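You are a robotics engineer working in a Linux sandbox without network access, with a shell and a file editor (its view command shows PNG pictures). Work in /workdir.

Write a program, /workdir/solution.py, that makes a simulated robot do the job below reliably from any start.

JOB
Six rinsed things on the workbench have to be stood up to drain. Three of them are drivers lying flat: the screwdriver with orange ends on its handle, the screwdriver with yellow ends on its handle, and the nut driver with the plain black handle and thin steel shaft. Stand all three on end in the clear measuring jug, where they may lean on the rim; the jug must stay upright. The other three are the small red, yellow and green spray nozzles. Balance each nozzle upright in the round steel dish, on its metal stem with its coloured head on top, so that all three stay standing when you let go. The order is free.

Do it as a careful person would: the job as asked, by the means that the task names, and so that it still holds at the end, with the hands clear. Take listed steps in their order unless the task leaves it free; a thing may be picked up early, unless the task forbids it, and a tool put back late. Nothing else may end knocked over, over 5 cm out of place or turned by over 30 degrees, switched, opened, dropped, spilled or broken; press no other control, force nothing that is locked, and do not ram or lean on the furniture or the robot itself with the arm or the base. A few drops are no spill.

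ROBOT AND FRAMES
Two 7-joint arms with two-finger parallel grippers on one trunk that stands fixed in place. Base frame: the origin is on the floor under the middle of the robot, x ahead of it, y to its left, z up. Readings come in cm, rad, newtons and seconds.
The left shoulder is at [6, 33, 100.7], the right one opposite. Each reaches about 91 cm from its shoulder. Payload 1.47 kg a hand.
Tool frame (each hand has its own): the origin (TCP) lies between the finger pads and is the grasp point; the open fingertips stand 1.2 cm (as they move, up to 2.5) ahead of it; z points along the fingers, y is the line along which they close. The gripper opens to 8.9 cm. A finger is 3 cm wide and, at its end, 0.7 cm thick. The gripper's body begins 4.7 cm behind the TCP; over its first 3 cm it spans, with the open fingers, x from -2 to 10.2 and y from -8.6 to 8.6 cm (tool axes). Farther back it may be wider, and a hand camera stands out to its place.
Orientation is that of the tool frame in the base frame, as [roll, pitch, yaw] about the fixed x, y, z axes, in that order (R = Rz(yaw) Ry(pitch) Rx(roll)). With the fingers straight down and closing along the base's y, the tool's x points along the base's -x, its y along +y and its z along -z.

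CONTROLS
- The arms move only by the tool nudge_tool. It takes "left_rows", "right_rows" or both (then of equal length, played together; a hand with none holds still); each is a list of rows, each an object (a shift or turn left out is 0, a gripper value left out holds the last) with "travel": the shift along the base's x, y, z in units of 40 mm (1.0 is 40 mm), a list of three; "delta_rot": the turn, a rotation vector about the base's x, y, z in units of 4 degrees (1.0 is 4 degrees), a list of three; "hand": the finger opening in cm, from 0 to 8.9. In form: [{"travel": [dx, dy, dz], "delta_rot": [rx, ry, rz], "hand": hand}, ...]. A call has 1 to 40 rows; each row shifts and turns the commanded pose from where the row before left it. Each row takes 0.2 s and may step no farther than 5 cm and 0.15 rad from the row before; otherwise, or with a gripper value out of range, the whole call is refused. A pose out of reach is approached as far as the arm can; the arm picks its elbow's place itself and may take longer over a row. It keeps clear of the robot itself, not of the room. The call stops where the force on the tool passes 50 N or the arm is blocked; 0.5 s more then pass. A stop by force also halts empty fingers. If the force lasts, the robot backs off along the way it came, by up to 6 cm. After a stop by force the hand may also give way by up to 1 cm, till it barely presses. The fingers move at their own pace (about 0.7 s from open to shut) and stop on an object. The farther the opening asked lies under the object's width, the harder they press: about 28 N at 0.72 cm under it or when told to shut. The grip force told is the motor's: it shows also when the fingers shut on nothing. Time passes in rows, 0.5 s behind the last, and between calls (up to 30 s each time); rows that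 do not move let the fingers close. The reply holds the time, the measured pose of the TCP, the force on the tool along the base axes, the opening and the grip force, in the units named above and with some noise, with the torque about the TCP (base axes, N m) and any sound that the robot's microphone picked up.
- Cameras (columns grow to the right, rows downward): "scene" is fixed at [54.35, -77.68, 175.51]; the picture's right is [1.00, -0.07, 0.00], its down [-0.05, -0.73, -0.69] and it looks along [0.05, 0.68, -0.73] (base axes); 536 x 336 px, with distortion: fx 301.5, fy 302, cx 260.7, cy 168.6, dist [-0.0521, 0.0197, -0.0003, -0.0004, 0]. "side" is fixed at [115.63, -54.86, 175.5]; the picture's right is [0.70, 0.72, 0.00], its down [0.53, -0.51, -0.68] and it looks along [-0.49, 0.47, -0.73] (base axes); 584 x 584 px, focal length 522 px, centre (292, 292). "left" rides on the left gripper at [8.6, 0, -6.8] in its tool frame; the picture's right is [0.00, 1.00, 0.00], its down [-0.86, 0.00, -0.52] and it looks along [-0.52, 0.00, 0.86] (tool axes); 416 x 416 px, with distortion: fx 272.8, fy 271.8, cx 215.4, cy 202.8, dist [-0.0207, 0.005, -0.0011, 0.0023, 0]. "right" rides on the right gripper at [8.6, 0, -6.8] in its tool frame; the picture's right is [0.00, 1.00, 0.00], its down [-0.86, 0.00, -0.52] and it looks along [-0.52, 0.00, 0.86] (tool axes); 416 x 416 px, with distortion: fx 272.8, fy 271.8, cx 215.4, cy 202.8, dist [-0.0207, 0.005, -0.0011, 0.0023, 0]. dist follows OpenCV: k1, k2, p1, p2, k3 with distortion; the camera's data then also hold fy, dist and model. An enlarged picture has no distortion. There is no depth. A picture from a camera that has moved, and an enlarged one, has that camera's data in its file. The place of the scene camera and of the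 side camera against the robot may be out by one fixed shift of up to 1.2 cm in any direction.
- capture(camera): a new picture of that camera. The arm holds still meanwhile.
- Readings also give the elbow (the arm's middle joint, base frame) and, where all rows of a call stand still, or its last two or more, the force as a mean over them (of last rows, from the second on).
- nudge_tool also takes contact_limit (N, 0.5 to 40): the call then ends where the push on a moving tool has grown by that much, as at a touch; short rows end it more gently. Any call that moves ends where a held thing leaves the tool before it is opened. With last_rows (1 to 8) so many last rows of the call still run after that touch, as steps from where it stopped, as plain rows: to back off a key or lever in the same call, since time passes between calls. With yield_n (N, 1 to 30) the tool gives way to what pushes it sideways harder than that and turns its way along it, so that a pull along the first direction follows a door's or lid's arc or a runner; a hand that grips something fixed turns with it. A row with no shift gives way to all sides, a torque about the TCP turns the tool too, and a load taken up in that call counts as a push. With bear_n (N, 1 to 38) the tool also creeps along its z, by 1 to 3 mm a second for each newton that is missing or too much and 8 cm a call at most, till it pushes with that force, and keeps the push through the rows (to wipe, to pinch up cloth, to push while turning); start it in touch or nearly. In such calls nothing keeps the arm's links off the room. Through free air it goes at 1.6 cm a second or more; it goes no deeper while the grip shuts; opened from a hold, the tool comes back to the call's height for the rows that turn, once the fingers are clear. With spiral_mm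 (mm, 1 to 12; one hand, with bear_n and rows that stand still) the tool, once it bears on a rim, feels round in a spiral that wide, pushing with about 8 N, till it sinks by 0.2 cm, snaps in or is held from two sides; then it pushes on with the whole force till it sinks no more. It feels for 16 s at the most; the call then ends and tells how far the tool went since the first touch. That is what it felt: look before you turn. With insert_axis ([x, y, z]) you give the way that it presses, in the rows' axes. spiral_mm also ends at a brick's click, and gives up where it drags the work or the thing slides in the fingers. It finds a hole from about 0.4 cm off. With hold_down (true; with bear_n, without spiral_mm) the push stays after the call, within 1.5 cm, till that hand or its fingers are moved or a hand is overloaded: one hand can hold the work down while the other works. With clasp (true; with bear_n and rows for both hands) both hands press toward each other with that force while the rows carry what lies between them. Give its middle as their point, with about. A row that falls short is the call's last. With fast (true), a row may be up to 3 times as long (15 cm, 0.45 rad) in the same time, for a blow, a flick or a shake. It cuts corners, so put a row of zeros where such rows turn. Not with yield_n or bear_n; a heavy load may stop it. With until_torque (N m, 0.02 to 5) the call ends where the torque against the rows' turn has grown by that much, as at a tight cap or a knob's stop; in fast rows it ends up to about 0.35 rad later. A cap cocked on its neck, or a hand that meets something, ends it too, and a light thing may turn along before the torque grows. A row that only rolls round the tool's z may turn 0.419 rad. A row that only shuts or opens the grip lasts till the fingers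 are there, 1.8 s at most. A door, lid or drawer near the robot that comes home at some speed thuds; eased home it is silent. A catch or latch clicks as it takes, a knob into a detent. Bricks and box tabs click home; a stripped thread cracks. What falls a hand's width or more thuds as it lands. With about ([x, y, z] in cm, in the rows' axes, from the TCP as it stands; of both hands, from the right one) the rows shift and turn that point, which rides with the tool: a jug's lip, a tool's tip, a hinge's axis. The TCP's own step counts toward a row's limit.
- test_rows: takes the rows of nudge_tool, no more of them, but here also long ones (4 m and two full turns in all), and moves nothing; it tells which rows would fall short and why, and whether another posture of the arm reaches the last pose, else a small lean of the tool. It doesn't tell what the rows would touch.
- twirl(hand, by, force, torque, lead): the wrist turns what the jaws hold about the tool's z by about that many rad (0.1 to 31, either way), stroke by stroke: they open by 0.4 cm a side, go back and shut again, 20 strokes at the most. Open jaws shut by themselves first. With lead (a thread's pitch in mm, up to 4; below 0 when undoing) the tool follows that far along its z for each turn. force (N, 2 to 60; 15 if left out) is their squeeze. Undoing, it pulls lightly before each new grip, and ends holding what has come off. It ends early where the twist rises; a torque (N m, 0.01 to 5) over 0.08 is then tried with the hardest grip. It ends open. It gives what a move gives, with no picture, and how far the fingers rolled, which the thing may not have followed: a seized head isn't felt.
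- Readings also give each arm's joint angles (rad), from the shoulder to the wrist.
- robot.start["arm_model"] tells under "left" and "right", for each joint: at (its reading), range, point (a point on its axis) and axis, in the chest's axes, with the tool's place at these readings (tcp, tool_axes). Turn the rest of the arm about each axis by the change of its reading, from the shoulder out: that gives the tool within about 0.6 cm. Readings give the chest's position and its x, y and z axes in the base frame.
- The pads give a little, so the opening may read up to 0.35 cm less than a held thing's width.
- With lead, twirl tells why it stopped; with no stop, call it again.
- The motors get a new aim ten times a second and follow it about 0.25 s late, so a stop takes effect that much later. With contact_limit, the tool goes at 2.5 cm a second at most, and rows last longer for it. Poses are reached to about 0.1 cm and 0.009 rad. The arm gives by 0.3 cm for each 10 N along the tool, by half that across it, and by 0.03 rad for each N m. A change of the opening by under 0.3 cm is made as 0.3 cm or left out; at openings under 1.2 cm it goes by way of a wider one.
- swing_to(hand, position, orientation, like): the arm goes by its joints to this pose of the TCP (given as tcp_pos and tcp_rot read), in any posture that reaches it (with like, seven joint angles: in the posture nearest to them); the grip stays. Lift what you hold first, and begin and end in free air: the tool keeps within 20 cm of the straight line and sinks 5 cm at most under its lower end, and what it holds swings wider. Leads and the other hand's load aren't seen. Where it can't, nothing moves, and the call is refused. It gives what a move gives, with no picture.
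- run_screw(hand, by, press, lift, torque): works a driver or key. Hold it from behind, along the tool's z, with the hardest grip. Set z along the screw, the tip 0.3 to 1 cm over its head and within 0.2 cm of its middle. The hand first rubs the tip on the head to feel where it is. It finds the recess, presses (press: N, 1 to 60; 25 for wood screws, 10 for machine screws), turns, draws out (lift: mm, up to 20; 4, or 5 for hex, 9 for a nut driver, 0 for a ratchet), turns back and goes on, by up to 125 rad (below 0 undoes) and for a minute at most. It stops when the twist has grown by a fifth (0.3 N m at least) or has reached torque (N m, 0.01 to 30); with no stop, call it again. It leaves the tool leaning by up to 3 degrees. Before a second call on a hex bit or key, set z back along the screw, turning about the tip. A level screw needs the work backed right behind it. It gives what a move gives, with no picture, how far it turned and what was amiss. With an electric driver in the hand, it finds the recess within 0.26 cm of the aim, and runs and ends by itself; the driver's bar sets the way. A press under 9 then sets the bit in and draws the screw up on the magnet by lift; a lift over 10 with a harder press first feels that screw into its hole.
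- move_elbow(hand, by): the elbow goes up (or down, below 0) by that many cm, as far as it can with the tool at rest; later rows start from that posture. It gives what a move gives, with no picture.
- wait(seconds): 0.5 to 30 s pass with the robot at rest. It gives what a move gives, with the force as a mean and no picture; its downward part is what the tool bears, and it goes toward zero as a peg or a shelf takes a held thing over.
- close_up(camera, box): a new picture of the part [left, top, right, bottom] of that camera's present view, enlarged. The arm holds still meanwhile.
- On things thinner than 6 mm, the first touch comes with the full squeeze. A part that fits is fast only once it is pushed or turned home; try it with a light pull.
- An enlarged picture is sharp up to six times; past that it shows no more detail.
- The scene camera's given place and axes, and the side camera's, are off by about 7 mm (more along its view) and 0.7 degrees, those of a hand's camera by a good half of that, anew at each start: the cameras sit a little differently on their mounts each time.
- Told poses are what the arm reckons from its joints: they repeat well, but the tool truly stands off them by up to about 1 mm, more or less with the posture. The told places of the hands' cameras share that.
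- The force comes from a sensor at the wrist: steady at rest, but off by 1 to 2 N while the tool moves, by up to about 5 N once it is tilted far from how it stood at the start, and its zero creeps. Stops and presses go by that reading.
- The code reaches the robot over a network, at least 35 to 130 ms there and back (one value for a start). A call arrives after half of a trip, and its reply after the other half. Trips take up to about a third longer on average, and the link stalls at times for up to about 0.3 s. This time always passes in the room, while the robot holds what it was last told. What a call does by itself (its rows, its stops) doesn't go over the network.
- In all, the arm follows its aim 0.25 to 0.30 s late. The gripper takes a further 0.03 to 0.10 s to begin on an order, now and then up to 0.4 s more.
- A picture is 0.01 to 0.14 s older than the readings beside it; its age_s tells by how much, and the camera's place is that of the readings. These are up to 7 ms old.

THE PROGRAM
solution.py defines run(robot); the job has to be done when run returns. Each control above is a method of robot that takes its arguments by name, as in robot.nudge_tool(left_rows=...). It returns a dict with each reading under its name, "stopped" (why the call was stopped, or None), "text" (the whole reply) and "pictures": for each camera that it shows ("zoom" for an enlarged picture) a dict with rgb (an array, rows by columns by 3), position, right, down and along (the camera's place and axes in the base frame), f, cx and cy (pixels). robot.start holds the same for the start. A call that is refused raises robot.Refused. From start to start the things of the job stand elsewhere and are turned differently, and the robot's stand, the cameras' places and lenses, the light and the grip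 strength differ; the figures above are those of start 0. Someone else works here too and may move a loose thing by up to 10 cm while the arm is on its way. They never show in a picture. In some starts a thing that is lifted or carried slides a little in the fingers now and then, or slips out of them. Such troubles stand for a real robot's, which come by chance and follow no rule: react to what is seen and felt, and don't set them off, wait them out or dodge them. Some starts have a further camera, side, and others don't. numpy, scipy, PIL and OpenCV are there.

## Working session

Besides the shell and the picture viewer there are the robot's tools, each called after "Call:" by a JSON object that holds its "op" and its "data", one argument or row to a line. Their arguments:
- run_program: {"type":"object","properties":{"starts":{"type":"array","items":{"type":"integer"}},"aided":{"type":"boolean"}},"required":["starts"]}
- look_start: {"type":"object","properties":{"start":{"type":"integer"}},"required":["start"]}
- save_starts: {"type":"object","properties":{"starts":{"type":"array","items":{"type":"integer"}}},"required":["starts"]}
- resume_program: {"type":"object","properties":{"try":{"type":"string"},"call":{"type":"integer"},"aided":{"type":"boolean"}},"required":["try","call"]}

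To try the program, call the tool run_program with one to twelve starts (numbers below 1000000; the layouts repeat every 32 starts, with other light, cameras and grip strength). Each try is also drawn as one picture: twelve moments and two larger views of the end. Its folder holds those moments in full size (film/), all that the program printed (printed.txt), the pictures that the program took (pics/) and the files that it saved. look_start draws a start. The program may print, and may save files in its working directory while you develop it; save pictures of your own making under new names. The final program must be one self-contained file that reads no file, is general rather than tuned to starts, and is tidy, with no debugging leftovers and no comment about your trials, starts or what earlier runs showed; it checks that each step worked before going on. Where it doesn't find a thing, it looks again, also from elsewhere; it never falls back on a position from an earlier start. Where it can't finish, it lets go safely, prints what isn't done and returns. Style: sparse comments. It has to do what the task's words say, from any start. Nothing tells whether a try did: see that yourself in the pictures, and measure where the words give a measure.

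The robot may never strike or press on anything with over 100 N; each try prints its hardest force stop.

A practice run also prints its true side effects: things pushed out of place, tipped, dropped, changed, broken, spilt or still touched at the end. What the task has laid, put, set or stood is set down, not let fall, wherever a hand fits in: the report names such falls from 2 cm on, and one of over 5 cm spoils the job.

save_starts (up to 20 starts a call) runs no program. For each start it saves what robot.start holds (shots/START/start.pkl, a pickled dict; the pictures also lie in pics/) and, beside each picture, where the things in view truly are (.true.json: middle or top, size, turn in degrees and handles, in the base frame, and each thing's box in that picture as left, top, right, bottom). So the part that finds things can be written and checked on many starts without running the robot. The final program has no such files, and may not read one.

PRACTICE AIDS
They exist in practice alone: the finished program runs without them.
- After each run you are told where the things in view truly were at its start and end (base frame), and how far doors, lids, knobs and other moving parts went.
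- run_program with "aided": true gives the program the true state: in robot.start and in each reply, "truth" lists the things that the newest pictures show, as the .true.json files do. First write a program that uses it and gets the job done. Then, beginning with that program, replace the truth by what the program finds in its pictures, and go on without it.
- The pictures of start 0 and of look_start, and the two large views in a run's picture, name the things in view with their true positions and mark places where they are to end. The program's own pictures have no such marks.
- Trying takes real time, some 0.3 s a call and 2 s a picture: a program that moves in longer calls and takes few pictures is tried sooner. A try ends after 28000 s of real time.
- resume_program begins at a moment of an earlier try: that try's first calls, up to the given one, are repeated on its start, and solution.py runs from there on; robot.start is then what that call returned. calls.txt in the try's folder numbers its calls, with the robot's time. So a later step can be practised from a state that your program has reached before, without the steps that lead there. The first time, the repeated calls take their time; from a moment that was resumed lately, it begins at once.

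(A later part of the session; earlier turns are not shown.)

```bash
cd /workdir/dev; cat plan.py survey.py
```

```text
from arm import *
# ---
Grip = collections.namedtuple('Grip', 'cost p R opening')
# A pose to move to from p + away, and the joint angles there.
Goal = collections.namedtuple('Goal', 'cost p R away q')
GRIP_FROM_TIP = 17.6


def in_tool(thing, p, R):
    """A thing's place in the tool frame once the fingers have centred it."""
    return R.T @ (thing[0] - p) * [1, 0, 1], unit(R.T @ thing[1] * [1, 0, 1])


def in_base(held, p, R):
    return p + R @ held[0], R @ held[1]


def upright(held, azimuth):
    """The tool orientation that holds the thing on end, with the fingers pointing toward azimuth."""
    across = heading(azimuth + 90) * (1 if held[1][0] > 0.05 else -1)
    return np.array([-UP, across, np.cross(-UP, across)]).T @ np.array([held[1], [0, 1, 0], np.cross(held[1], [0, 1, 0])])


def clearance(scene, balls, p, R, away, skip):
    shares = np.linspace(0, 1, int(np.linalg.norm(away) / 1.8) + 2)
    return scene.gap(carried(balls, p + np.outer(shares, away), R), skip).min()


def reach(scene, arm, p, R, away, cost=0.0):
    """The goal, if the arm can come straight to it from that far away."""
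    path = [arm.solve(p, R)]
    for share in np.linspace(0, 1, int(np.linalg.norm(away) / 8.5) + 2)[1:]:
        q = None if path[-1] is None else arm.solve(p + share * away, R, path[-1])
        if q is None or np.abs(q - path[-1]).max() > 0.9:
            return None
        path.append(q)
    if scene.gap(arm.body(path[0], np.empty((0, 4)))) < 2:
        return None
    return Goal(cost + max(map(strain, path)), p, R, away, path[-1])


def best_goal(scene, arm, options, room):
    """The cheapest reachable option (cost, p, R, away); the less room an option leaves, the more it costs."""
    best = None
    for cost, p, R, away in sorted(options, key=lambda option: option[0]):
        if best and cost > best.cost - 0.3:
            break
        gap = room(p, R, away)
        cost += 4 * ramp(gap, 1.3, 0.3) ** 2
        goal = reach(scene, arm, p, R, away, cost) if gap > 0.3 and not (best and cost > best.cost) else None
        if goal and not (best and goal.cost > best.cost):
            best = goal
    return best


def clear_grips(scene, name, options):
    """Grips, best first, from options (cost, point on the tool's axis, R); the fingers reach almost to the ground."""
    standing = scene.things[name][1][2] < -0.9
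    openings = (5.2, 4.4) if name in DRIVERS else (4.6, 3.4)
    grips = []
    for (cost, point, R), opening in itertools.product(options, openings):
        corners = np.array([(x, y * (opening / 2 + 0.75), 2.5) for x in (-1.5, 1.5) for y in (-1, 1)])
        lowest = scene.ground(point) + (0.5 if standing else 0.3)
        p = point + R[:, 2] * (lowest - point[2] - (corners @ R[2]).min()) / R[2, 2]
        origin, axis = scene.things[name]
        bite = 2.5 - ((point if name in DRIVERS else origin) - p) @ R[:, 2]
        gap = clearance(scene, hand_balls(opening), p, R, 8 * UP, [name]) if bite > 0.25 else 0
        if gap > 0.3:
            cost += 0.5 * (opening != openings[0]) + 3 * ramp(gap, 1.15, 0.3) + 2 * ramp(bite, 0.6, 0.25)
            grips.append(Grip(cost, p, R, opening))
    return sorted(grips, key=lambda grip: grip.cost)


def reachable(scene, arm, grips):
    """The first dozen grips that the arm can come down on, as (grip, goal), best first."""
    picks = ((grip, reach(scene, arm, grip.p, grip.R, 8 * UP, grip.cost)) for grip in grips)
    return sorted(itertools.islice((pick for pick in picks if pick[1]), 12), key=lambda pick: pick[1].cost)


def lying_grips(scene, name, options):
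    """Grips across a lying thing from options (cost, distance behind its origin, pitch toward its foot, roll, camera side)."""
    origin, axis = scene.things[name]
    poses = []
    for cost, behind, pitch, roll, side in options:
        R = turn(unit(level(axis)), roll) @ tilted(bearing(side * axis), side * pitch)
        # A nozzle's head lies so low that only the finger's lower corner reaches it.
        corner = np.clip(2 * R[2, 0], -0.7, 0.7) * (name in NOZZLES)
        poses.append((cost + abs(roll) / 8, origin - behind * axis + corner * R[:, 0], R))
    return clear_grips(scene, name, poses)


def standing_grips(scene, arm, name):
    """Grips with which a thing can be stood up."""
    origin, axis = scene.things[name]
    if name in DRIVERS:
        options = [(abs(pitch - 17) / 14, GRIP_FROM_TIP - DRIVERS[name][1], pitch, roll, -1)
                   for pitch in (-12, -5, 3, 10, 17, 24) for roll in (0, -8, 8)]
        return lying_grips(scene, name, options)
    if axis[2] > -0.9:
        options = [(abs(pitch - 24) / 10, 0, pitch, roll, -1) for pitch in (8, 13, 18, 24, 28) for roll in (0, -8, 8)]
        return lying_grips(scene, name, options)
    natural = bearing(origin - arm.shoulder)
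    return clear_grips(scene, name, [(abs(swerve) / 50 + abs(tilt - 26) / 15, origin, tilted(natural + swerve, tilt))
                                     for swerve in range(-80, 81, 20) for tilt in (0, 12, 22, 31, 40)])


def jug_goal(scene, arm, name, held, standing, avoid=()):
    """Where the tool stands the held driver in the jug: foot near the middle, handle at the rim, apart from the others."""
    tip = DRIVERS[name][1]
    floor = np.r_[scene.jug[:2], scene.bench.top + JUG_FLOOR]
    natural = bearing(floor - arm.shoulder)
    taken = [bearing(scene.things[other][0] - 4 * scene.things[other][1] - floor) for other in standing]
    load, hand, opened = thing_balls(name, *held), hand_balls(3.4), hand_balls(4.8)
    options = []
    for lean, foot in itertools.product(natural + np.arange(0, 360, 15), (1.2, 2.0, 0.0, -1.5)):
        rest = JUG_RADIUS - 0.55 - handle_radius(14.1 - tip)
        tilt = turn(heading(lean + 90), np.degrees(np.arctan2(rest - foot, JUG_HEIGHT - JUG_FLOOR)))
        away = (24.5 if standing else 17.5) * (UP + 0.14 * heading(lean))
        cost = (apart(lean, natural) / 60 * (not standing) + sum(abs(apart(lean, other) - 120) / 25 for other in taken)
                + 1.5 * abs(foot - 1.2) + sum(2 * ramp(apart(lean, other), 50, 0) for other in avoid))
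        for swerve in range(-60, 61, 20):
            R = tilt @ upright(held, natural + swerve)
            options.append((cost + abs(swerve) / 50, floor + foot * heading(lean) - R @ (held[0] + tip * held[1]), R, away))

    def room(p, R, away):
        return min(clearance(scene, hand, p, R, away / 2, [name]), clearance(scene, opened, p + UP, R, -6 * R[:, 2], [name]),
                   clearance(scene, load[:-2], p, R, away, [name, 'jug']) + 0.2)

    return best_goal(scene, arm, options, room)


def dish_goal(scene, arm, name, held, standing):
    """Where the tool stands the held nozzle in the dish: at the hardest free corner of the easiest triangle."""
    middle = np.r_[scene.dish, scene.bench.top + DISH_FLOOR + HEAD_HEIGHT]
    natural = bearing(middle - arm.shoulder)
    balls = np.r_[hand_balls(3.1), thing_balls(name, *held)[:1]]
    turns = [(abs(swerve) / 80, upright(held, natural + swerve)) for swerve in range(-75, 76, 15)]

    def corner_goal(head, later):
        def room(p, R, away):
            gaps = [spacing(carried(balls, p, R), thing_balls(name, other, -UP)) for other in later]
            return min([clearance(scene, balls, p, R, away, [name]), *gaps])

        return best_goal(scene, arm, [(cost, head - R @ held[0], R, 6 * UP) for cost, R in turns], room)

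    best = np.inf, None
    for radius, phase in itertools.product((2.8, 3.5), range(0, 120, 15)):
        corners, goals = [middle + radius * heading(natural + phase + angle) for angle in (0, 120, 240)], []
        for other in standing:
            corners.pop(np.linalg.norm(corners - scene.things[other][0], axis=1).argmin())
        cost = radius - 2.8
        for head in corners:
            if cost < best[0]:
                goals.append(corner_goal(head, [other for other in corners if other is not head]))
                cost += goals[-1].cost if goals[-1] else 8
        if cost < best[0] and any(goals):
            best = cost, max(filter(None, goals), key=lambda goal: goal.cost)._replace(cost=cost / len(corners))
    return best[1]


def watch_goal(scene, arm, busy, R):
    """Joint angles from which the arm sees the jug, and a driver held over it with orientation R, from the side."""
    options = itertools.product((32, 38, 45, 54), range(-45, 46, 15), (1, -1))
    for distance, swerve, way in sorted(options, key=lambda option: option[0] / 10 + abs(option[1]) / 20):
        azimuth = bearing(way * R[:, 1]) + swerve
        facing = tilted(azimuth, 121 - np.degrees(np.arctan2(20, distance)))
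        eye = np.r_[scene.jug[:2], scene.bench.top + 44] - distance * heading(azimuth)
        q = arm.solve(eye - facing @ LENS, facing)
        if q is not None:
            body = arm.body(q, hand_balls(OPEN))
            if scene.gap(body) > 3 and spacing(body, busy) > 9:
                return q
    return None


def free_places(scene, name, span):
    """Free places (origin, axis) where a lying thing could lie pointing away from the robot, nearest first."""
    bench, (origin, axis) = scene.bench, scene.things[name]
    height, places = origin[2] - scene.ground(origin), []
    for swerve, depth, across in itertools.product(range(-100, 101, 20), (6, 8, 10, 12), np.arange(*span, 3)):
        place = bench.point(depth, across, height), turn(UP, bearing(bench.inward) + swerve - bearing(axis)) @ axis
        balls = thing_balls(name, *place)
        handle = balls[:7] + [0, 0, 1.5, 0]
        inside = bench.depth(balls[:, :3]).min() > 1.8 and np.abs(balls[:, :3] @ bench.across - np.mean(span)).max() < np.ptp(span) / 2
        if inside and scene.ground(place[0]) == bench.top and scene.things_gap(balls, [name]) > 1.5:
            gap = scene.gap(handle, [name])
            if gap > 2.2 and scene.gap(balls + [0, 0, 1.3, 0], [name]) > 0.3:
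                cost = np.linalg.norm(place[0] - origin) / 12 + apart(bearing(place[1]), bearing(axis)) / 150 + 2 * ramp(gap, 5, 2)
                places.append((cost, place))
    return [place for _, place in sorted(places, key=lambda option: option[0])]
from plan import *
# ---
FIRST_GUESS_TOP = 86.0
SURE = {'orange screwdriver': 0.6, 'yellow screwdriver': 0.6, 'nut driver': 0.85, 'jug': 0.6, 'dish': 0.5}
VESSELS = {'jug': (find_jug, JUG_HEIGHT, DRIVERS), 'dish': (find_dish, DISH_FLOOR, NOZZLES)}
EVERYTHING = (*VESSELS, *DRIVERS, *NOZZLES)
NEAR_SWEEP = [(11, across) for across in (0, 25, 50, -25, -50)], 46
WIDE_SWEEP = [(16, across) for across in (12, 37, 62, 80, -12, -37, -62, -80)], 36


def crossing(sights):
    """The point nearest to several (eye, ray) sights, and how far they miss it."""
    across = [np.eye(3) - np.outer(ray, ray) for _, ray in sights]
    point = np.linalg.solve(sum(across), sum(a @ eye for a, (eye, _) in zip(across, sights)))
    return point, max(np.linalg.norm(a @ (point - eye)) for a, (eye, _) in zip(across, sights))


class Survey:
    """Finds things with the hand cameras; hints holds where each was last seen, done what has been stood up."""

    def __init__(self, robot):
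        readings = dict(robot.start)
        self.arms = [Arm(robot, name, readings) for name in ('left', 'right')]
        self.scene, self.hints, self.done = None, {}, set()

    def other(self, arm):
        return self.arms[arm is self.arms[0]]

    def by_reach(self, point):
        return sorted(self.arms, key=lambda arm: distance(point, arm.shoulder))

    def go(self, arm, q):
        if np.abs(arm.reading('joint angles') - q).max() > 0.01:
            arm.travel(self.scene, q, self.other(arm))

    def park(self, arm):
        if not arm.is_at(*arm.forward(arm.home)[:2]):
            self.go(arm, arm.home)

    def look_around(self, arm, enough):
        """Takes pictures from above the robot's own place till enough(pictures) gives something."""
        views, found = [], None
        for spot in (None, (30, 24, -30, 35), (20, 50, 70, 45), (25, 35, 0, 20)):
            if found is None:
                x, y, azimuth, tilt = spot or np.zeros(4)
                arm.swing(arm.solve(np.array([x, y * arm.side, 128.0]), tilted(azimuth * arm.side, tilt)) if spot else arm.home)
                views.append(arm.look())
                found = enough(views)
        if len(views) > 1:
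            arm.swing(arm.home)
        return found

    def find_bench(self):
        views = []
        for arm in self.arms:
            arm.grip(OPEN)
            mount = self.look_around(arm, lambda seen: fit_mount(seen[-1]))
            arm.mount = arm.mount if mount is None else mount
            note('mount', mount)  # dev
            views.append(arm.look())
        bench = fit_edge(views, FIRST_GUESS_TOP)
        for arm in self.arms:
            bench = bench or self.look_around(arm, lambda seen: fit_edge(seen, FIRST_GUESS_TOP))
        if bench is None:
            raise Trouble('the bench was not found')
        return bench, views

    def prepare(self):
        tag('prepare')  # dev
        bench, first = self.find_bench()
        scene = self.scene = Scene(bench)
        views = self.sweep(*NEAR_SWEEP)
        pairs = [(a, b) for a, b in itertools.combinations(views, 2) if a.mount is b.mount and 12 < distance(a.eye, b.eye) < 36]
        top, quality = max(filter(None, (fit_top(a, b, bench, 4) for a, b in pairs)), key=lambda fit: fit[1], default=(0, 0))
        note('top', top, quality)  # dev
        if quality > 0.2:
            scene.bench = fit_edge(first + views, top) or bench
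        self.record(views, NOZZLES)
        # A standing nozzle, seen from two sides, tells the top's height more exactly than the grain does.
        for name in NOZZLES:
            heads = self.sight_heads(self.hints[name], NOZZLES)[0] if name in self.hints else {}
            tops = [head[2] - HEAD_HEIGHT for head in heads.values() if -0.9 < head[2] - HEAD_HEIGHT - scene.bench.top < 1.3]
            if tops:
                scene.bench = fit_edge(first + views, np.median(tops) + 0.1) or scene.bench
                break
        note('bench', scene.bench.top, scene.bench.front, bearing(scene.bench.inward))  # dev
        self.record(views)

    def look_down(self, point, height, aside=0.0, arms=None):
        """A picture of the point from that far above it, or from as near to there as an arm gets."""
        bench = self.scene.bench
        for back, arm in itertools.product(range(0, 25, 4), arms or self.by_reach(point)):
            out = unit(level(point - arm.shoulder))
            eye = point + height * UP + aside * bench.across - back * out
            for azimuth in (bearing(bench.inward), bearing(out)):
                R = tilted(azimuth, 20 + np.degrees(np.arctan2((point - eye) @ heading(azimuth), height)))
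                q = arm.solve(eye - R @ LENS, R)
                if q is not None and self.scene.gap(arm.body(q, hand_balls(OPEN))) > 1.5:
                    self.park(self.other(arm))
                    self.go(arm, q)
                    if arm.opening < OPEN - 0.3:
                        arm.grip(OPEN)
                    return arm.look()
        return None

    def sweep(self, stations, height):
        points = [self.scene.bench.point(*station) for station in stations]
        views = [self.look_down(point, height, arms=self.by_reach(point)[:1]) for point in points]
        return [view for view in views if view is not None]

    def sight_vessel(self, view, name):
        """The vessel's pose and its score; one that still fits where it was counts for more."""
        find, known = VESSELS[name][0], getattr(self.scene, name)
        pose, quality = find(view, self.scene.bench)
        if known is not None and view.sees(self.hints.get(name, view.eye)):
            same, fit = find(view, self.scene.bench, known)
            if fit > 0.75 * quality:
                return same, 1.5 * fit
        return pose, quality

    def record(self, views, names=EVERYTHING, sought=None):
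        """Enters the sought thing, and what is new or has moved, into the scene; returns the names of what is surely seen."""
        scene, bench, best = self.scene, self.scene.bench, {}
        names = [name for name in names if name not in self.done]
        for view in views:
            found = find_drivers(view, bench, [name for name in names if name in DRIVERS])
            found.update({name: self.sight_vessel(view, name) for name in VESSELS if name in names})
            for name, (pose, quality) in found.items():
                if pose is not None and quality > best.get(name, (None, 0))[1]:
                    best[name] = pose, quality
        note('saw', {name[:3]: (pose.round(1).tolist(), round(float(q), 2)) for name, (pose, q) in best.items()})  # dev
        sure = {name for name, (_, quality) in best.items() if quality > SURE[name]}
        for name, (pose, quality) in best.items():
            place = np.r_[pose[:2], bench.top + (VESSELS[name][1] if name in VESSELS else AXIS_HEIGHT)]
            if name in sure and name in DRIVERS:
                scene.things[name] = place, heading(pose[2])
            elif name in sure:
                self.move_vessel(name, pose, name == sought)
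            if name in sure or quality > 0.75 * SURE[name] and name not in self.hints:
                self.hints[name] = place
        for name in NOZZLES:
            heads = [head for view in views if name in names for head in self.heads(view, name)]
            if heads:
                place = min(heads, key=lambda head: head[0])[1]
                if name not in scene.things or distance(place, scene.things[name][0]) > 1.5:
                    self.hints[name] = place
                    scene.things[name] = place, -UP
                    note('saw', name, place, len(heads))  # dev
        return sure

    def move_vessel(self, name, pose, exact):
        """Enters the place of the jug or the dish; what stands in it goes along."""
        scene, before = self.scene, getattr(self.scene, name)
        moved = before is not None and distance(pose, before) > 1.0
        if exact or moved or before is None:
            setattr(scene, name, pose)
        for thing in self.done.intersection(VESSELS[name][2]) if moved else ():
            self.hints[thing] = scene.things[thing][0] + np.r_[pose[:2] - before[:2], 0]
            scene.things[thing] = self.hints[thing], scene.things[thing][1]

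    def heads(self, view, name):
        """The places of blobs that could be this nozzle, as (doubt, place, ray)."""
        scene, heads = self.scene, []
        for ray, implied in find_heads(view, name):
            place = view.eye + ray * (scene.bench.top + HEAD_HEIGHT - view.eye[2]) / min(ray[2], -0.1)
            if scene.ground(place + ray * DISH_FLOOR / ray[2]) > scene.bench.top:
                place = place + ray * DISH_FLOOR / ray[2]
            size = implied / np.linalg.norm(place - view.eye)
            if name == 'yellow nozzle' and 'yellow screwdriver' in scene.things:
                handle = scene.balls('yellow screwdriver')[:7, :3]
                if np.linalg.norm(np.cross(handle - view.eye, ray), axis=1).min() < 1.8:
                    continue
            if 0.74 < size < 1.45 and -2 < scene.bench.depth(place) < WASHER_DEPTH + 1:
                heads.append((abs(size - 0.95) + 0.3 * (1 + ray[2]) + ramp(scene.bench.depth(place), 23, 26), place, ray))
        return heads

    def nearby(self, point):
        return [name for name in EVERYTHING if name not in self.hints or distance(self.hints[name], point) < 32]

    def locate(self, name):
        """Measures a thing from above, searching the bench if it isn't where it was last seen."""
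        tag('locate', name)  # dev
        for sweep in (None, NEAR_SWEEP, WIDE_SWEEP):
            if sweep:
                self.hints.pop(name, None)
                self.scene.things.pop(name, None)
                self.record(self.sweep(*sweep))
            for _ in range(3):
                if name not in self.hints:
                    break
                hint = self.hints[name]
                if name in self.measure_nozzles(hint, [name]) if name in NOZZLES else self.measure(name, hint):
                    return
                if distance(self.hints[name], hint) < 1:
                    break
        raise Lost(f'the {name} was not found')

    def measure(self, name, hint):
        view = self.look_down(hint, 30 if name == 'jug' else 37)
        if view is None or name not in self.record([view], self.nearby(hint), name) or distance(self.hints[name], hint) > 5:
            return False
        if name == 'jug':
            self.count_standing(view)
        return True

    def count_standing(self, view):
        """Enters which drivers stand in the jug."""
        scene = self.scene
        for name in DRIVERS:
            stand, quality = find_standing(view, scene.bench, scene.jug, name)
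            known, butt = scene.things.get(name), DRIVERS[name][0]
            expected = name in self.done and distance(stand[0] - butt * stand[1], known[0] - butt * known[1]) < 2
            note('stands', name, dev_centre(name, stand), quality, expected)  # dev
            if quality > (0.55 if expected else 0.7):
                self.done.add(name)
                scene.things[name] = known if expected else stand
                self.hints[name] = scene.things[name][0]
            else:
                self.done.discard(name)

    def sight_heads(self, point, names):
        """The heads of nozzles near the point, measured from two sides, and the two pictures."""
        scene, arm, heads = self.scene, self.by_reach(point)[0], {}
        views = [self.look_down(point, 26, aside * arm.side, [arm]) for aside in (-7, 7)]
        if None in views:
            return heads, views
        self.record(views[1:], [name for name in self.nearby(point) if name not in DRIVERS])
        for name in names:
            options = []
            for first, second in itertools.product(*(self.heads(view, name) for view in views)):
                head, miss = crossing([(views[0].eye, first[2]), (views[1].eye, second[2])])
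                note('head', name, head, miss)  # dev
                if miss < 0.3 and 0.1 < head[2] - scene.ground(head) < 3.8 and distance(head, point) < 9:
                    options.append((first[0] + second[0], head))
            if options:
                heads[name] = min(options, key=lambda option: option[0])[1]
        return heads, views

    def measure_nozzles(self, point, names):
        """Enters the nozzles near the point into the scene; returns the names of those it could measure."""
        scene, (heads, views) = self.scene, self.sight_heads(point, names)
        self.done.difference_update(names)
        for name, head in heads.items():
            ground = scene.ground(head)
            height = min(HEAD_HEIGHT, LYING_HEIGHT, UPTURNED_HEIGHT, key=lambda height: abs(head[2] - ground - height))
            axis = find_stem(views, name, head) if height == LYING_HEIGHT else UP * np.sign(LYING_HEIGHT - height)
            self.hints[name] = np.r_[head[:2], ground + height]
            scene.things[name] = self.hints[name], axis
            note('nozzle', name, head[2] - ground, axis)  # dev
            if height == HEAD_HEIGHT and ground > scene.bench.top:
                self.done.add(name)
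        return list(heads)

    def inspect(self, vessel):
        """Measures the jug or the dish, and what stands in it."""
        self.locate(vessel)
        if vessel == 'dish' and self.done.intersection(NOZZLES):
            tag('inspect dish')  # dev
            self.measure_nozzles(self.hints['dish'] + HEAD_HEIGHT * UP, self.done.intersection(NOZZLES))
```

```bash
cd /workdir/dev; cat job.py; cat devlog.py
```

```text
from survey import *
# ---
HARD = 7.5


class Job(Survey):
    def __init__(self, robot):
        super().__init__(robot)
        self.doubted, self.source, self.spans = {}, None, None

    def standing(self, names):
        return [name for name in names if name in self.done and name in self.scene.things]

    def goal(self, arm, name, held, avoid=()):
        if name in DRIVERS:
            return jug_goal(self.scene, arm, name, held, self.standing(DRIVERS), avoid)
        return dish_goal(self.scene, arm, name, held, self.standing(NOZZLES))

    def plan(self, name, limit=np.inf):
        """The best (cost, arm, grip, where to take it, where to stand it), or None."""
        scene, thing = self.scene, self.scene.things[name]
        for arm in self.by_reach(thing[0]):
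            plans = {}
            for grip, pick in reachable(scene, arm, standing_grips(scene, arm, name)):
                held = in_tool(thing, grip.p, grip.R)
                angle = round(np.degrees(np.arctan2(held[1][0], held[1][2])) / 4)
                if angle not in plans and pick.cost + 1 < min([limit, *(plan[0] for plan in plans.values())]):
                    goal = self.goal(arm, name, held)
                    plans[angle] = pick.cost + goal.cost if goal else np.inf, arm, grip, pick, goal
            best = min(plans.values(), key=lambda plan: plan[0], default=None)
            if best and best[0] < limit:
                return best
        return None

    def insist(self, seen, name, place):
        """Raises Trouble if a thing isn't seen in its place, unless that place has been doubted and measured again."""
        if not seen and np.linalg.norm(self.doubted.get(name, np.inf) - place[:2]) > 0.6:
            self.doubted[name] = place[:2]
            raise Trouble(f'the {name} was not where it had been')

    def check_place(self, arm, name):
        """Looks whether the thing under the hand is still where it was measured; returns a small correction."""
        origin, axis = self.scene.things[name]
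        view = arm.look()
        if name in DRIVERS:
            pose, quality = find_drivers(view, self.scene.bench, [name]).get(name, (np.zeros(3), 0))
            shift = level(pose - origin)
            note('shift', shift, apart(pose[2], bearing(axis)), quality)  # dev
            in_line = np.linalg.norm(np.cross(shift, axis)) < 0.6 and apart(pose[2], bearing(axis)) < 6
            self.insist(quality > 0.35 and in_line and abs(shift @ axis) < 1.3, name, origin)
            return np.zeros(3)
        shifts = [level(view.eye + ray * (origin[2] - view.eye[2]) / ray[2] - origin) for _, _, ray in self.heads(view, name)]
        shift = min(shifts, key=np.linalg.norm, default=10 * UP)
        note('shift', shift)  # dev
        seen = np.linalg.norm(shift) < 0.7
        self.insist(seen, name, origin)
        self.scene.things[name] = origin + seen * shift, axis
        return seen * shift

    def check_vessel(self, view, name):
        place, quality = (find_jug if name == 'jug' else find_dish)(view, self.scene.bench)
        known = getattr(self.scene, name)
        note(name, place, quality)  # dev
        self.insist(quality > 0.2 and np.linalg.norm(place[:2] - known[:2]) < 0.9, name, known)

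    def take(self, arm, name, pick, opening):
        tag('take', name, pick.p, pick.R[:, 2], 'q', pick.q)  # dev
        arm.grip(opening)
        self.go(arm, pick.q)
        p = pick.p + self.check_place(arm, name)
        if not (arm.line(p + 3.5 * UP, pick.R, touch=4) and arm.line(p, pick.R, step=0.25, touch=4)):
            raise Trouble('the fingers met something on the way down')
        arm.grip(0)
        arm.rest()
        arm.opening = float(arm.reading('grip_width'))
        if not (2.3 < arm.opening < 3.8 if name in DRIVERS else 1.7 < arm.opening < 2.5):
            arm.grip(opening)
            raise Trouble('the grip missed')
        arm.load, arm.held = name, in_tool(self.scene.things.pop(name), *arm.pose())
        note('expect', dev_centre(name, arm.held))  # dev
        self.source = pick._replace(p=p)
        arm.line(p + pick.away, step=1.0)

    def set_down(self, arm, goal, early, late):
        """Lowers the load till it touches; True if that is between early above and late below the goal."""
        if not arm.line(goal.p + goal.away * early / goal.away[2], goal.R, step=0.35, touch=2.5):
            return False
        arm.rest()
        touched = not arm.line(goal.p - late * UP, goal.R, step=0.055, touch=1.6)
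        arm.rest()
        note('touch', touched, arm.pose()[0] - goal.p)  # dev
        return touched

    def let_go(self, arm):
        name, (p, R) = arm.load, arm.pose()
        self.scene.things[name] = in_base(arm.held, p, R)
        self.hints[name] = self.scene.things[name][0]
        arm.grip(arm.opening + (1.3 if name in DRIVERS else 1.0))
        arm.rest()

    def lay_down(self, arm, goal):
        self.go(arm, goal.q)
        self.set_down(arm, goal, 1.2, 0.5)
        self.let_go(arm)
        arm.line(arm.pose()[0] + 7 * UP, step=1.0)

    def turn_round(self, name):
        """Lays a lying thing down anew, so that it can be taken from behind."""
        tag('turn', name)  # dev
        scene, lying = self.scene, self.scene.things[name]
        behinds = (DRIVERS[name][0] - 6.3, 1.6) if name in DRIVERS else (0,)
        grips = lying_grips(scene, name, [(abs(pitch) / 15 + (behind != behinds[0]), behind, pitch, roll, side)
                                          for behind in behinds for pitch in (0, -10, 10, -20, 20, -30, 30)
                                          for roll in (0, -9, 9, -17, 17) for side in (1, -1) if side * pitch > -25])
        places = free_places(scene, name, self.spans[name in NOZZLES]) if lying[1][2] > -0.9 else []
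        for arm in self.by_reach(lying[0]):
            picks = reachable(scene, arm, grips)
            for place in places if picks else ():
                scene.things[name] = place
                easy = any(reach(scene, arm, grip.p + 2 * unit(level(grip.p - arm.shoulder)), grip.R, 8 * UP)
                           for grip in standing_grips(scene, arm, name)[:3] if grip.cost < 1)
                scene.things[name] = lying
                spin = turn(UP, bearing(place[1]) - bearing(lying[1]))
                for grip, pick in picks if easy else ():
                    goal = reach(scene, arm, place[0] + spin @ (grip.p - lying[0]), spin @ grip.R, 7 * UP)
                    if goal and clearance(scene, hand_balls(grip.opening), goal.p, goal.R, goal.away, [name]) > 0.7:
                        note('turn plan', goal.p, bearing(place[1]))  # dev
                        self.park(self.other(arm))
                        self.take(arm, name, pick, grip.opening)
                        self.lay_down(arm, goal)
                        return True
        return False

    def see_held(self, arm, watcher, goal):
        """Brings the driver over the jug and measures how it sits in the fingers; returns the watcher's last picture."""
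        p, views, poses = goal.p + goal.away, [], []
        aside = unit(np.cross(UP, p - watcher.pose()[0]))
        aside *= 5 * np.sign(aside @ (arm.shoulder - p))
        first = arm.solve(p + aside, goal.R, goal.q)
        self.go(arm, goal.q if first is None else first)
        for point in (p + aside, p):
            arm.line(point, goal.R, step=1.5)
            arm.rest()
            views.append(watcher.look())
            poses.append(arm.pose())
            dev_held(arm, poses[-1])  # dev
        held, quality = fit_held(views, poses, arm.load, arm.held)
        note('held', dev_centre(arm.load, held), held[1], 'was', arm.held[1], quality)  # dev
        if quality > 0.3:
            arm.held = held
        return views[-1]

    def stand_driver(self, name, arm, grip, pick, goal):
        scene, watcher = self.scene, self.other(arm)
        busy = np.concatenate([arm.body(q, arm.balls()) for q in np.linspace(pick.q, goal.q, 5)])
        q = watch_goal(scene, watcher, np.r_[busy, carried(arm.balls(), goal.p, goal.R)], goal.R)
        if q is None:
            raise Trouble('the jug cannot be watched')
        arm.grip(grip.opening)
        self.go(arm, pick.q)
        self.go(watcher, q)
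        tag('empty', name)  # dev
        before = watcher.look()
        self.check_vessel(before, 'jug')
        self.take(arm, name, pick, grip.opening)
        avoid = []
        for _ in range(3):
            tag('carry', name, goal.cost, goal.R[:, 2], goal.q)  # dev
            self.check_vessel(self.see_held(arm, watcher, goal), 'jug')
            goal = self.goal(arm, name, arm.held, avoid)
            if goal is None:
                raise Trouble('it does not fit in as it is held')
            self.go(arm, goal.q)
            if self.set_down(arm, goal, 1.0, 1.8):
                break
            arm.line(goal.p + goal.away, goal.R, step=1.0)
            avoid.append(bearing(goal.away))
        else:
            raise Trouble('it did not reach the bottom of the jug')
        self.let_go(arm)
        self.done.add(name)
        p = arm.pose()[0] + UP
        arm.line(p - 2 * goal.R[:, 2], step=0.6)
        arm.line(p - 6 * goal.R[:, 2], step=1.0)
        arm.line(p - 8 * goal.R[:, 2] + 8 * UP)
        tag('stood', name)  # dev
        stand, quality = fit_standing(before, watcher.look(), scene.bench, scene.jug, name)
        note('stands', dev_centre(name, stand), 'was', dev_centre(name, scene.things[name]), quality)  # dev
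        if quality > 0.3:
            scene.things[name] = stand

    def stand_nozzle(self, name, arm, grip, pick, goal):
        self.park(self.other(arm))
        self.take(arm, name, pick, grip.opening)
        tag('carry', name, goal.cost, goal.R[:, 2], goal.q)  # dev
        self.go(arm, goal.q)
        self.check_vessel(arm.look(), 'dish')
        if not self.set_down(arm, goal, 1.2, 0.8):
            arm.line(goal.p + goal.away, goal.R)
            raise Trouble('it did not reach the bottom of the dish')
        self.let_go(arm)
        arm.line(arm.pose()[0] + 6 * UP, step=0.7)
        tag('stood', name)  # dev
        names = self.standing(NOZZLES) + [name]
        self.done -= set(names)
        self.measure_nozzles(self.hints['dish'] + HEAD_HEIGHT * UP, names)

    def stand(self, name):
        self.locate('jug' if name in DRIVERS else 'dish')
        self.locate(name)
        if name in self.done:
            return
        plan = self.plan(name, HARD)
        if plan is None and self.turn_round(name):
            self.locate(name)
        plan = plan or self.plan(name)
        if plan is None:
            raise Trouble('there is no way to take it')
        (self.stand_driver if name in DRIVERS else self.stand_nozzle)(name, *plan[1:])

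    def recover(self):
        """Puts back what a hand still holds, and lifts the hands clear."""
        for arm in self.arms:
            if arm.load:
                self.lay_down(arm, self.source)
            p = arm.pose()[0]
            if p[2] < self.scene.bench.top + 8:
                arm.line(p + 7 * UP, step=1.0)

    def order(self, names):
        """The cheapest order in which to stand these drivers, and its cost."""
        things, options = self.scene.things, [(0, [])] * (not names)
        for name in names:
            plan, lying = self.plan(name, HARD), things.pop(name)
            if plan:
                _, _, grip, _, goal = plan
                things[name] = in_base(in_tool(lying, grip.p, grip.R), goal.p, goal.R)
                self.done.add(name)
            cost, rest = self.order([other for other in names if other != name])
            options.append((cost + (plan[0] if plan else HARD + len(rest)), [name] + rest))
            things[name] = lying
            self.done.discard(name)
        return min(options)

    def work(self):
        self.prepare()
        across = self.scene.bench.across
        groups = [[self.scene.balls(name)[:, :3] @ across for name in names if name in self.scene.things]
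                  + [[self.hints.get(vessel, np.zeros(3)) @ across]] for names, vessel in ((DRIVERS, 'jug'), (NOZZLES, 'dish'))]
        self.spans = [(np.concatenate(group).min() - 2, np.concatenate(group).max() - 2) for group in groups]
        seen = [name for name in DRIVERS if name in self.scene.things and self.scene.jug is not None]
        tries = dict.fromkeys([*self.order(seen)[1], *DRIVERS, *NOZZLES], 0)
        note('order', list(tries))  # dev
        while left := [name for name in tries if name not in self.done and tries[name] < 4]:
            name = min(left, key=lambda name: tries[name] // 2)
            tries[name] += 1
            try:
                self.stand(name)
            except Trouble as trouble:
                print(f'{name}: {trouble}')
                note('TROUBLE', name, trouble)  # dev
                try:
                    self.recover()
                except Trouble as trouble:
                    note('TROUBLE in recover', name, trouble)  # dev
                    print(f'{name}: {trouble}')
        tag('final')  # dev
        for arm in self.arms:
            self.park(arm)
        print('not done:', [name for name in tries if name not in self.done])


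def run(robot):
    try:
        Job(robot).work()
    finally:  # dev
        dump()  # dev
import pickle
np.set_printoptions(precision=2, suppress=True, linewidth=200)
DEV = dict(t=0, n=0, seen={}, pics=[], tag='')
def note(*a):
    open('log.txt', 'a').write('%6.1f #%d ' % (DEV['t'], DEV['n']) + ' '.join(str(round(x, 2) if isinstance(x, float) else x) for x in a) + '\n')
DEVNAME = {'orange screwdriver': 'cross screwdriver', 'yellow screwdriver': 'flat screwdriver', 'nut driver': 'nut driver'}
def truth_log(arm, reply):
    DEV.setdefault('arms', {})[arm.name] = arm
    for t in reply.get('truth') or []:
        if not any(w in t['name'] for w in ('driver', 'jug', 'dish', 'nozzle')): continue
        c = np.array(t['centre'])
        if any(a.load and t['name'] == DEVNAME.get(a.load, 'spray nozzle') and np.linalg.norm(c - a.pose()[0]) < (12 if a.load in DRIVERS else 4) for a in DEV['arms'].values()):
            a = [a for a in DEV['arms'].values() if a.load][0]; p, R = a.pose()
            note('   HELD', t['name'], R.T @ (c - p), 'tilt', t['tilt']); continue
        key = (t['name'], tuple(c))
        if key not in DEV['seen']:
            DEV['seen'][key] = 1; note('   TRUE', t['name'], c, t['yaw'], t['tilt'])
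def trace(arm, control, arguments, reply):
    DEV['t'] = reply['time']; DEV['n'] += 1
    if control != 'wait' or arm.load:
        note(' ', arm.name[0], control[:5], arm.reading('tcp_pos'), 'w', arm.reading('grip_width'), 'g', arm.reading('gripper_force'), 'F', arm.reading('contact_force'), 'T', np.round(100 * arm.reading('torque'), 1), reply['stopped'] or '', [l for l in reply['text'].split('\n') if 'sound' in l or 'heard' in l] or '')
    if control == 'swing_to' and np.abs(arm.reading('joint angles') - arguments['like']).max() > 0.15:
        note('   POSTURE', arm.reading('joint angles'), 'like', np.array(arguments['like']))
    truth_log(arm, reply)
def keep(arm, picture, reply):
    DEV['n'] += 1
    DEV['pics'].append(dict(n=DEV['n'], tag=DEV['tag'], hand=arm.name, pic=picture, mount=arm.mount, pose=arm.pose(), w=arm.opening, truth=reply.get('truth')))
    truth_log(arm, reply)
def tag(*a):
    DEV['tag'] = ' '.join(map(str, a)); note('==', *a)
def dump():
    pickle.dump(DEV['pics'], open('views.pkl', 'wb'))
def dev_centre(name, held):
    return held[0] + held[1] * ((DRIVERS[name][1] - DRIVERS[name][0]) / 2 if name in DRIVERS else 0.97)
def dev_held(arm, pose):
    DEV['pics'][-1].update(holder=pose, held=arm.held, load=arm.load)
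```

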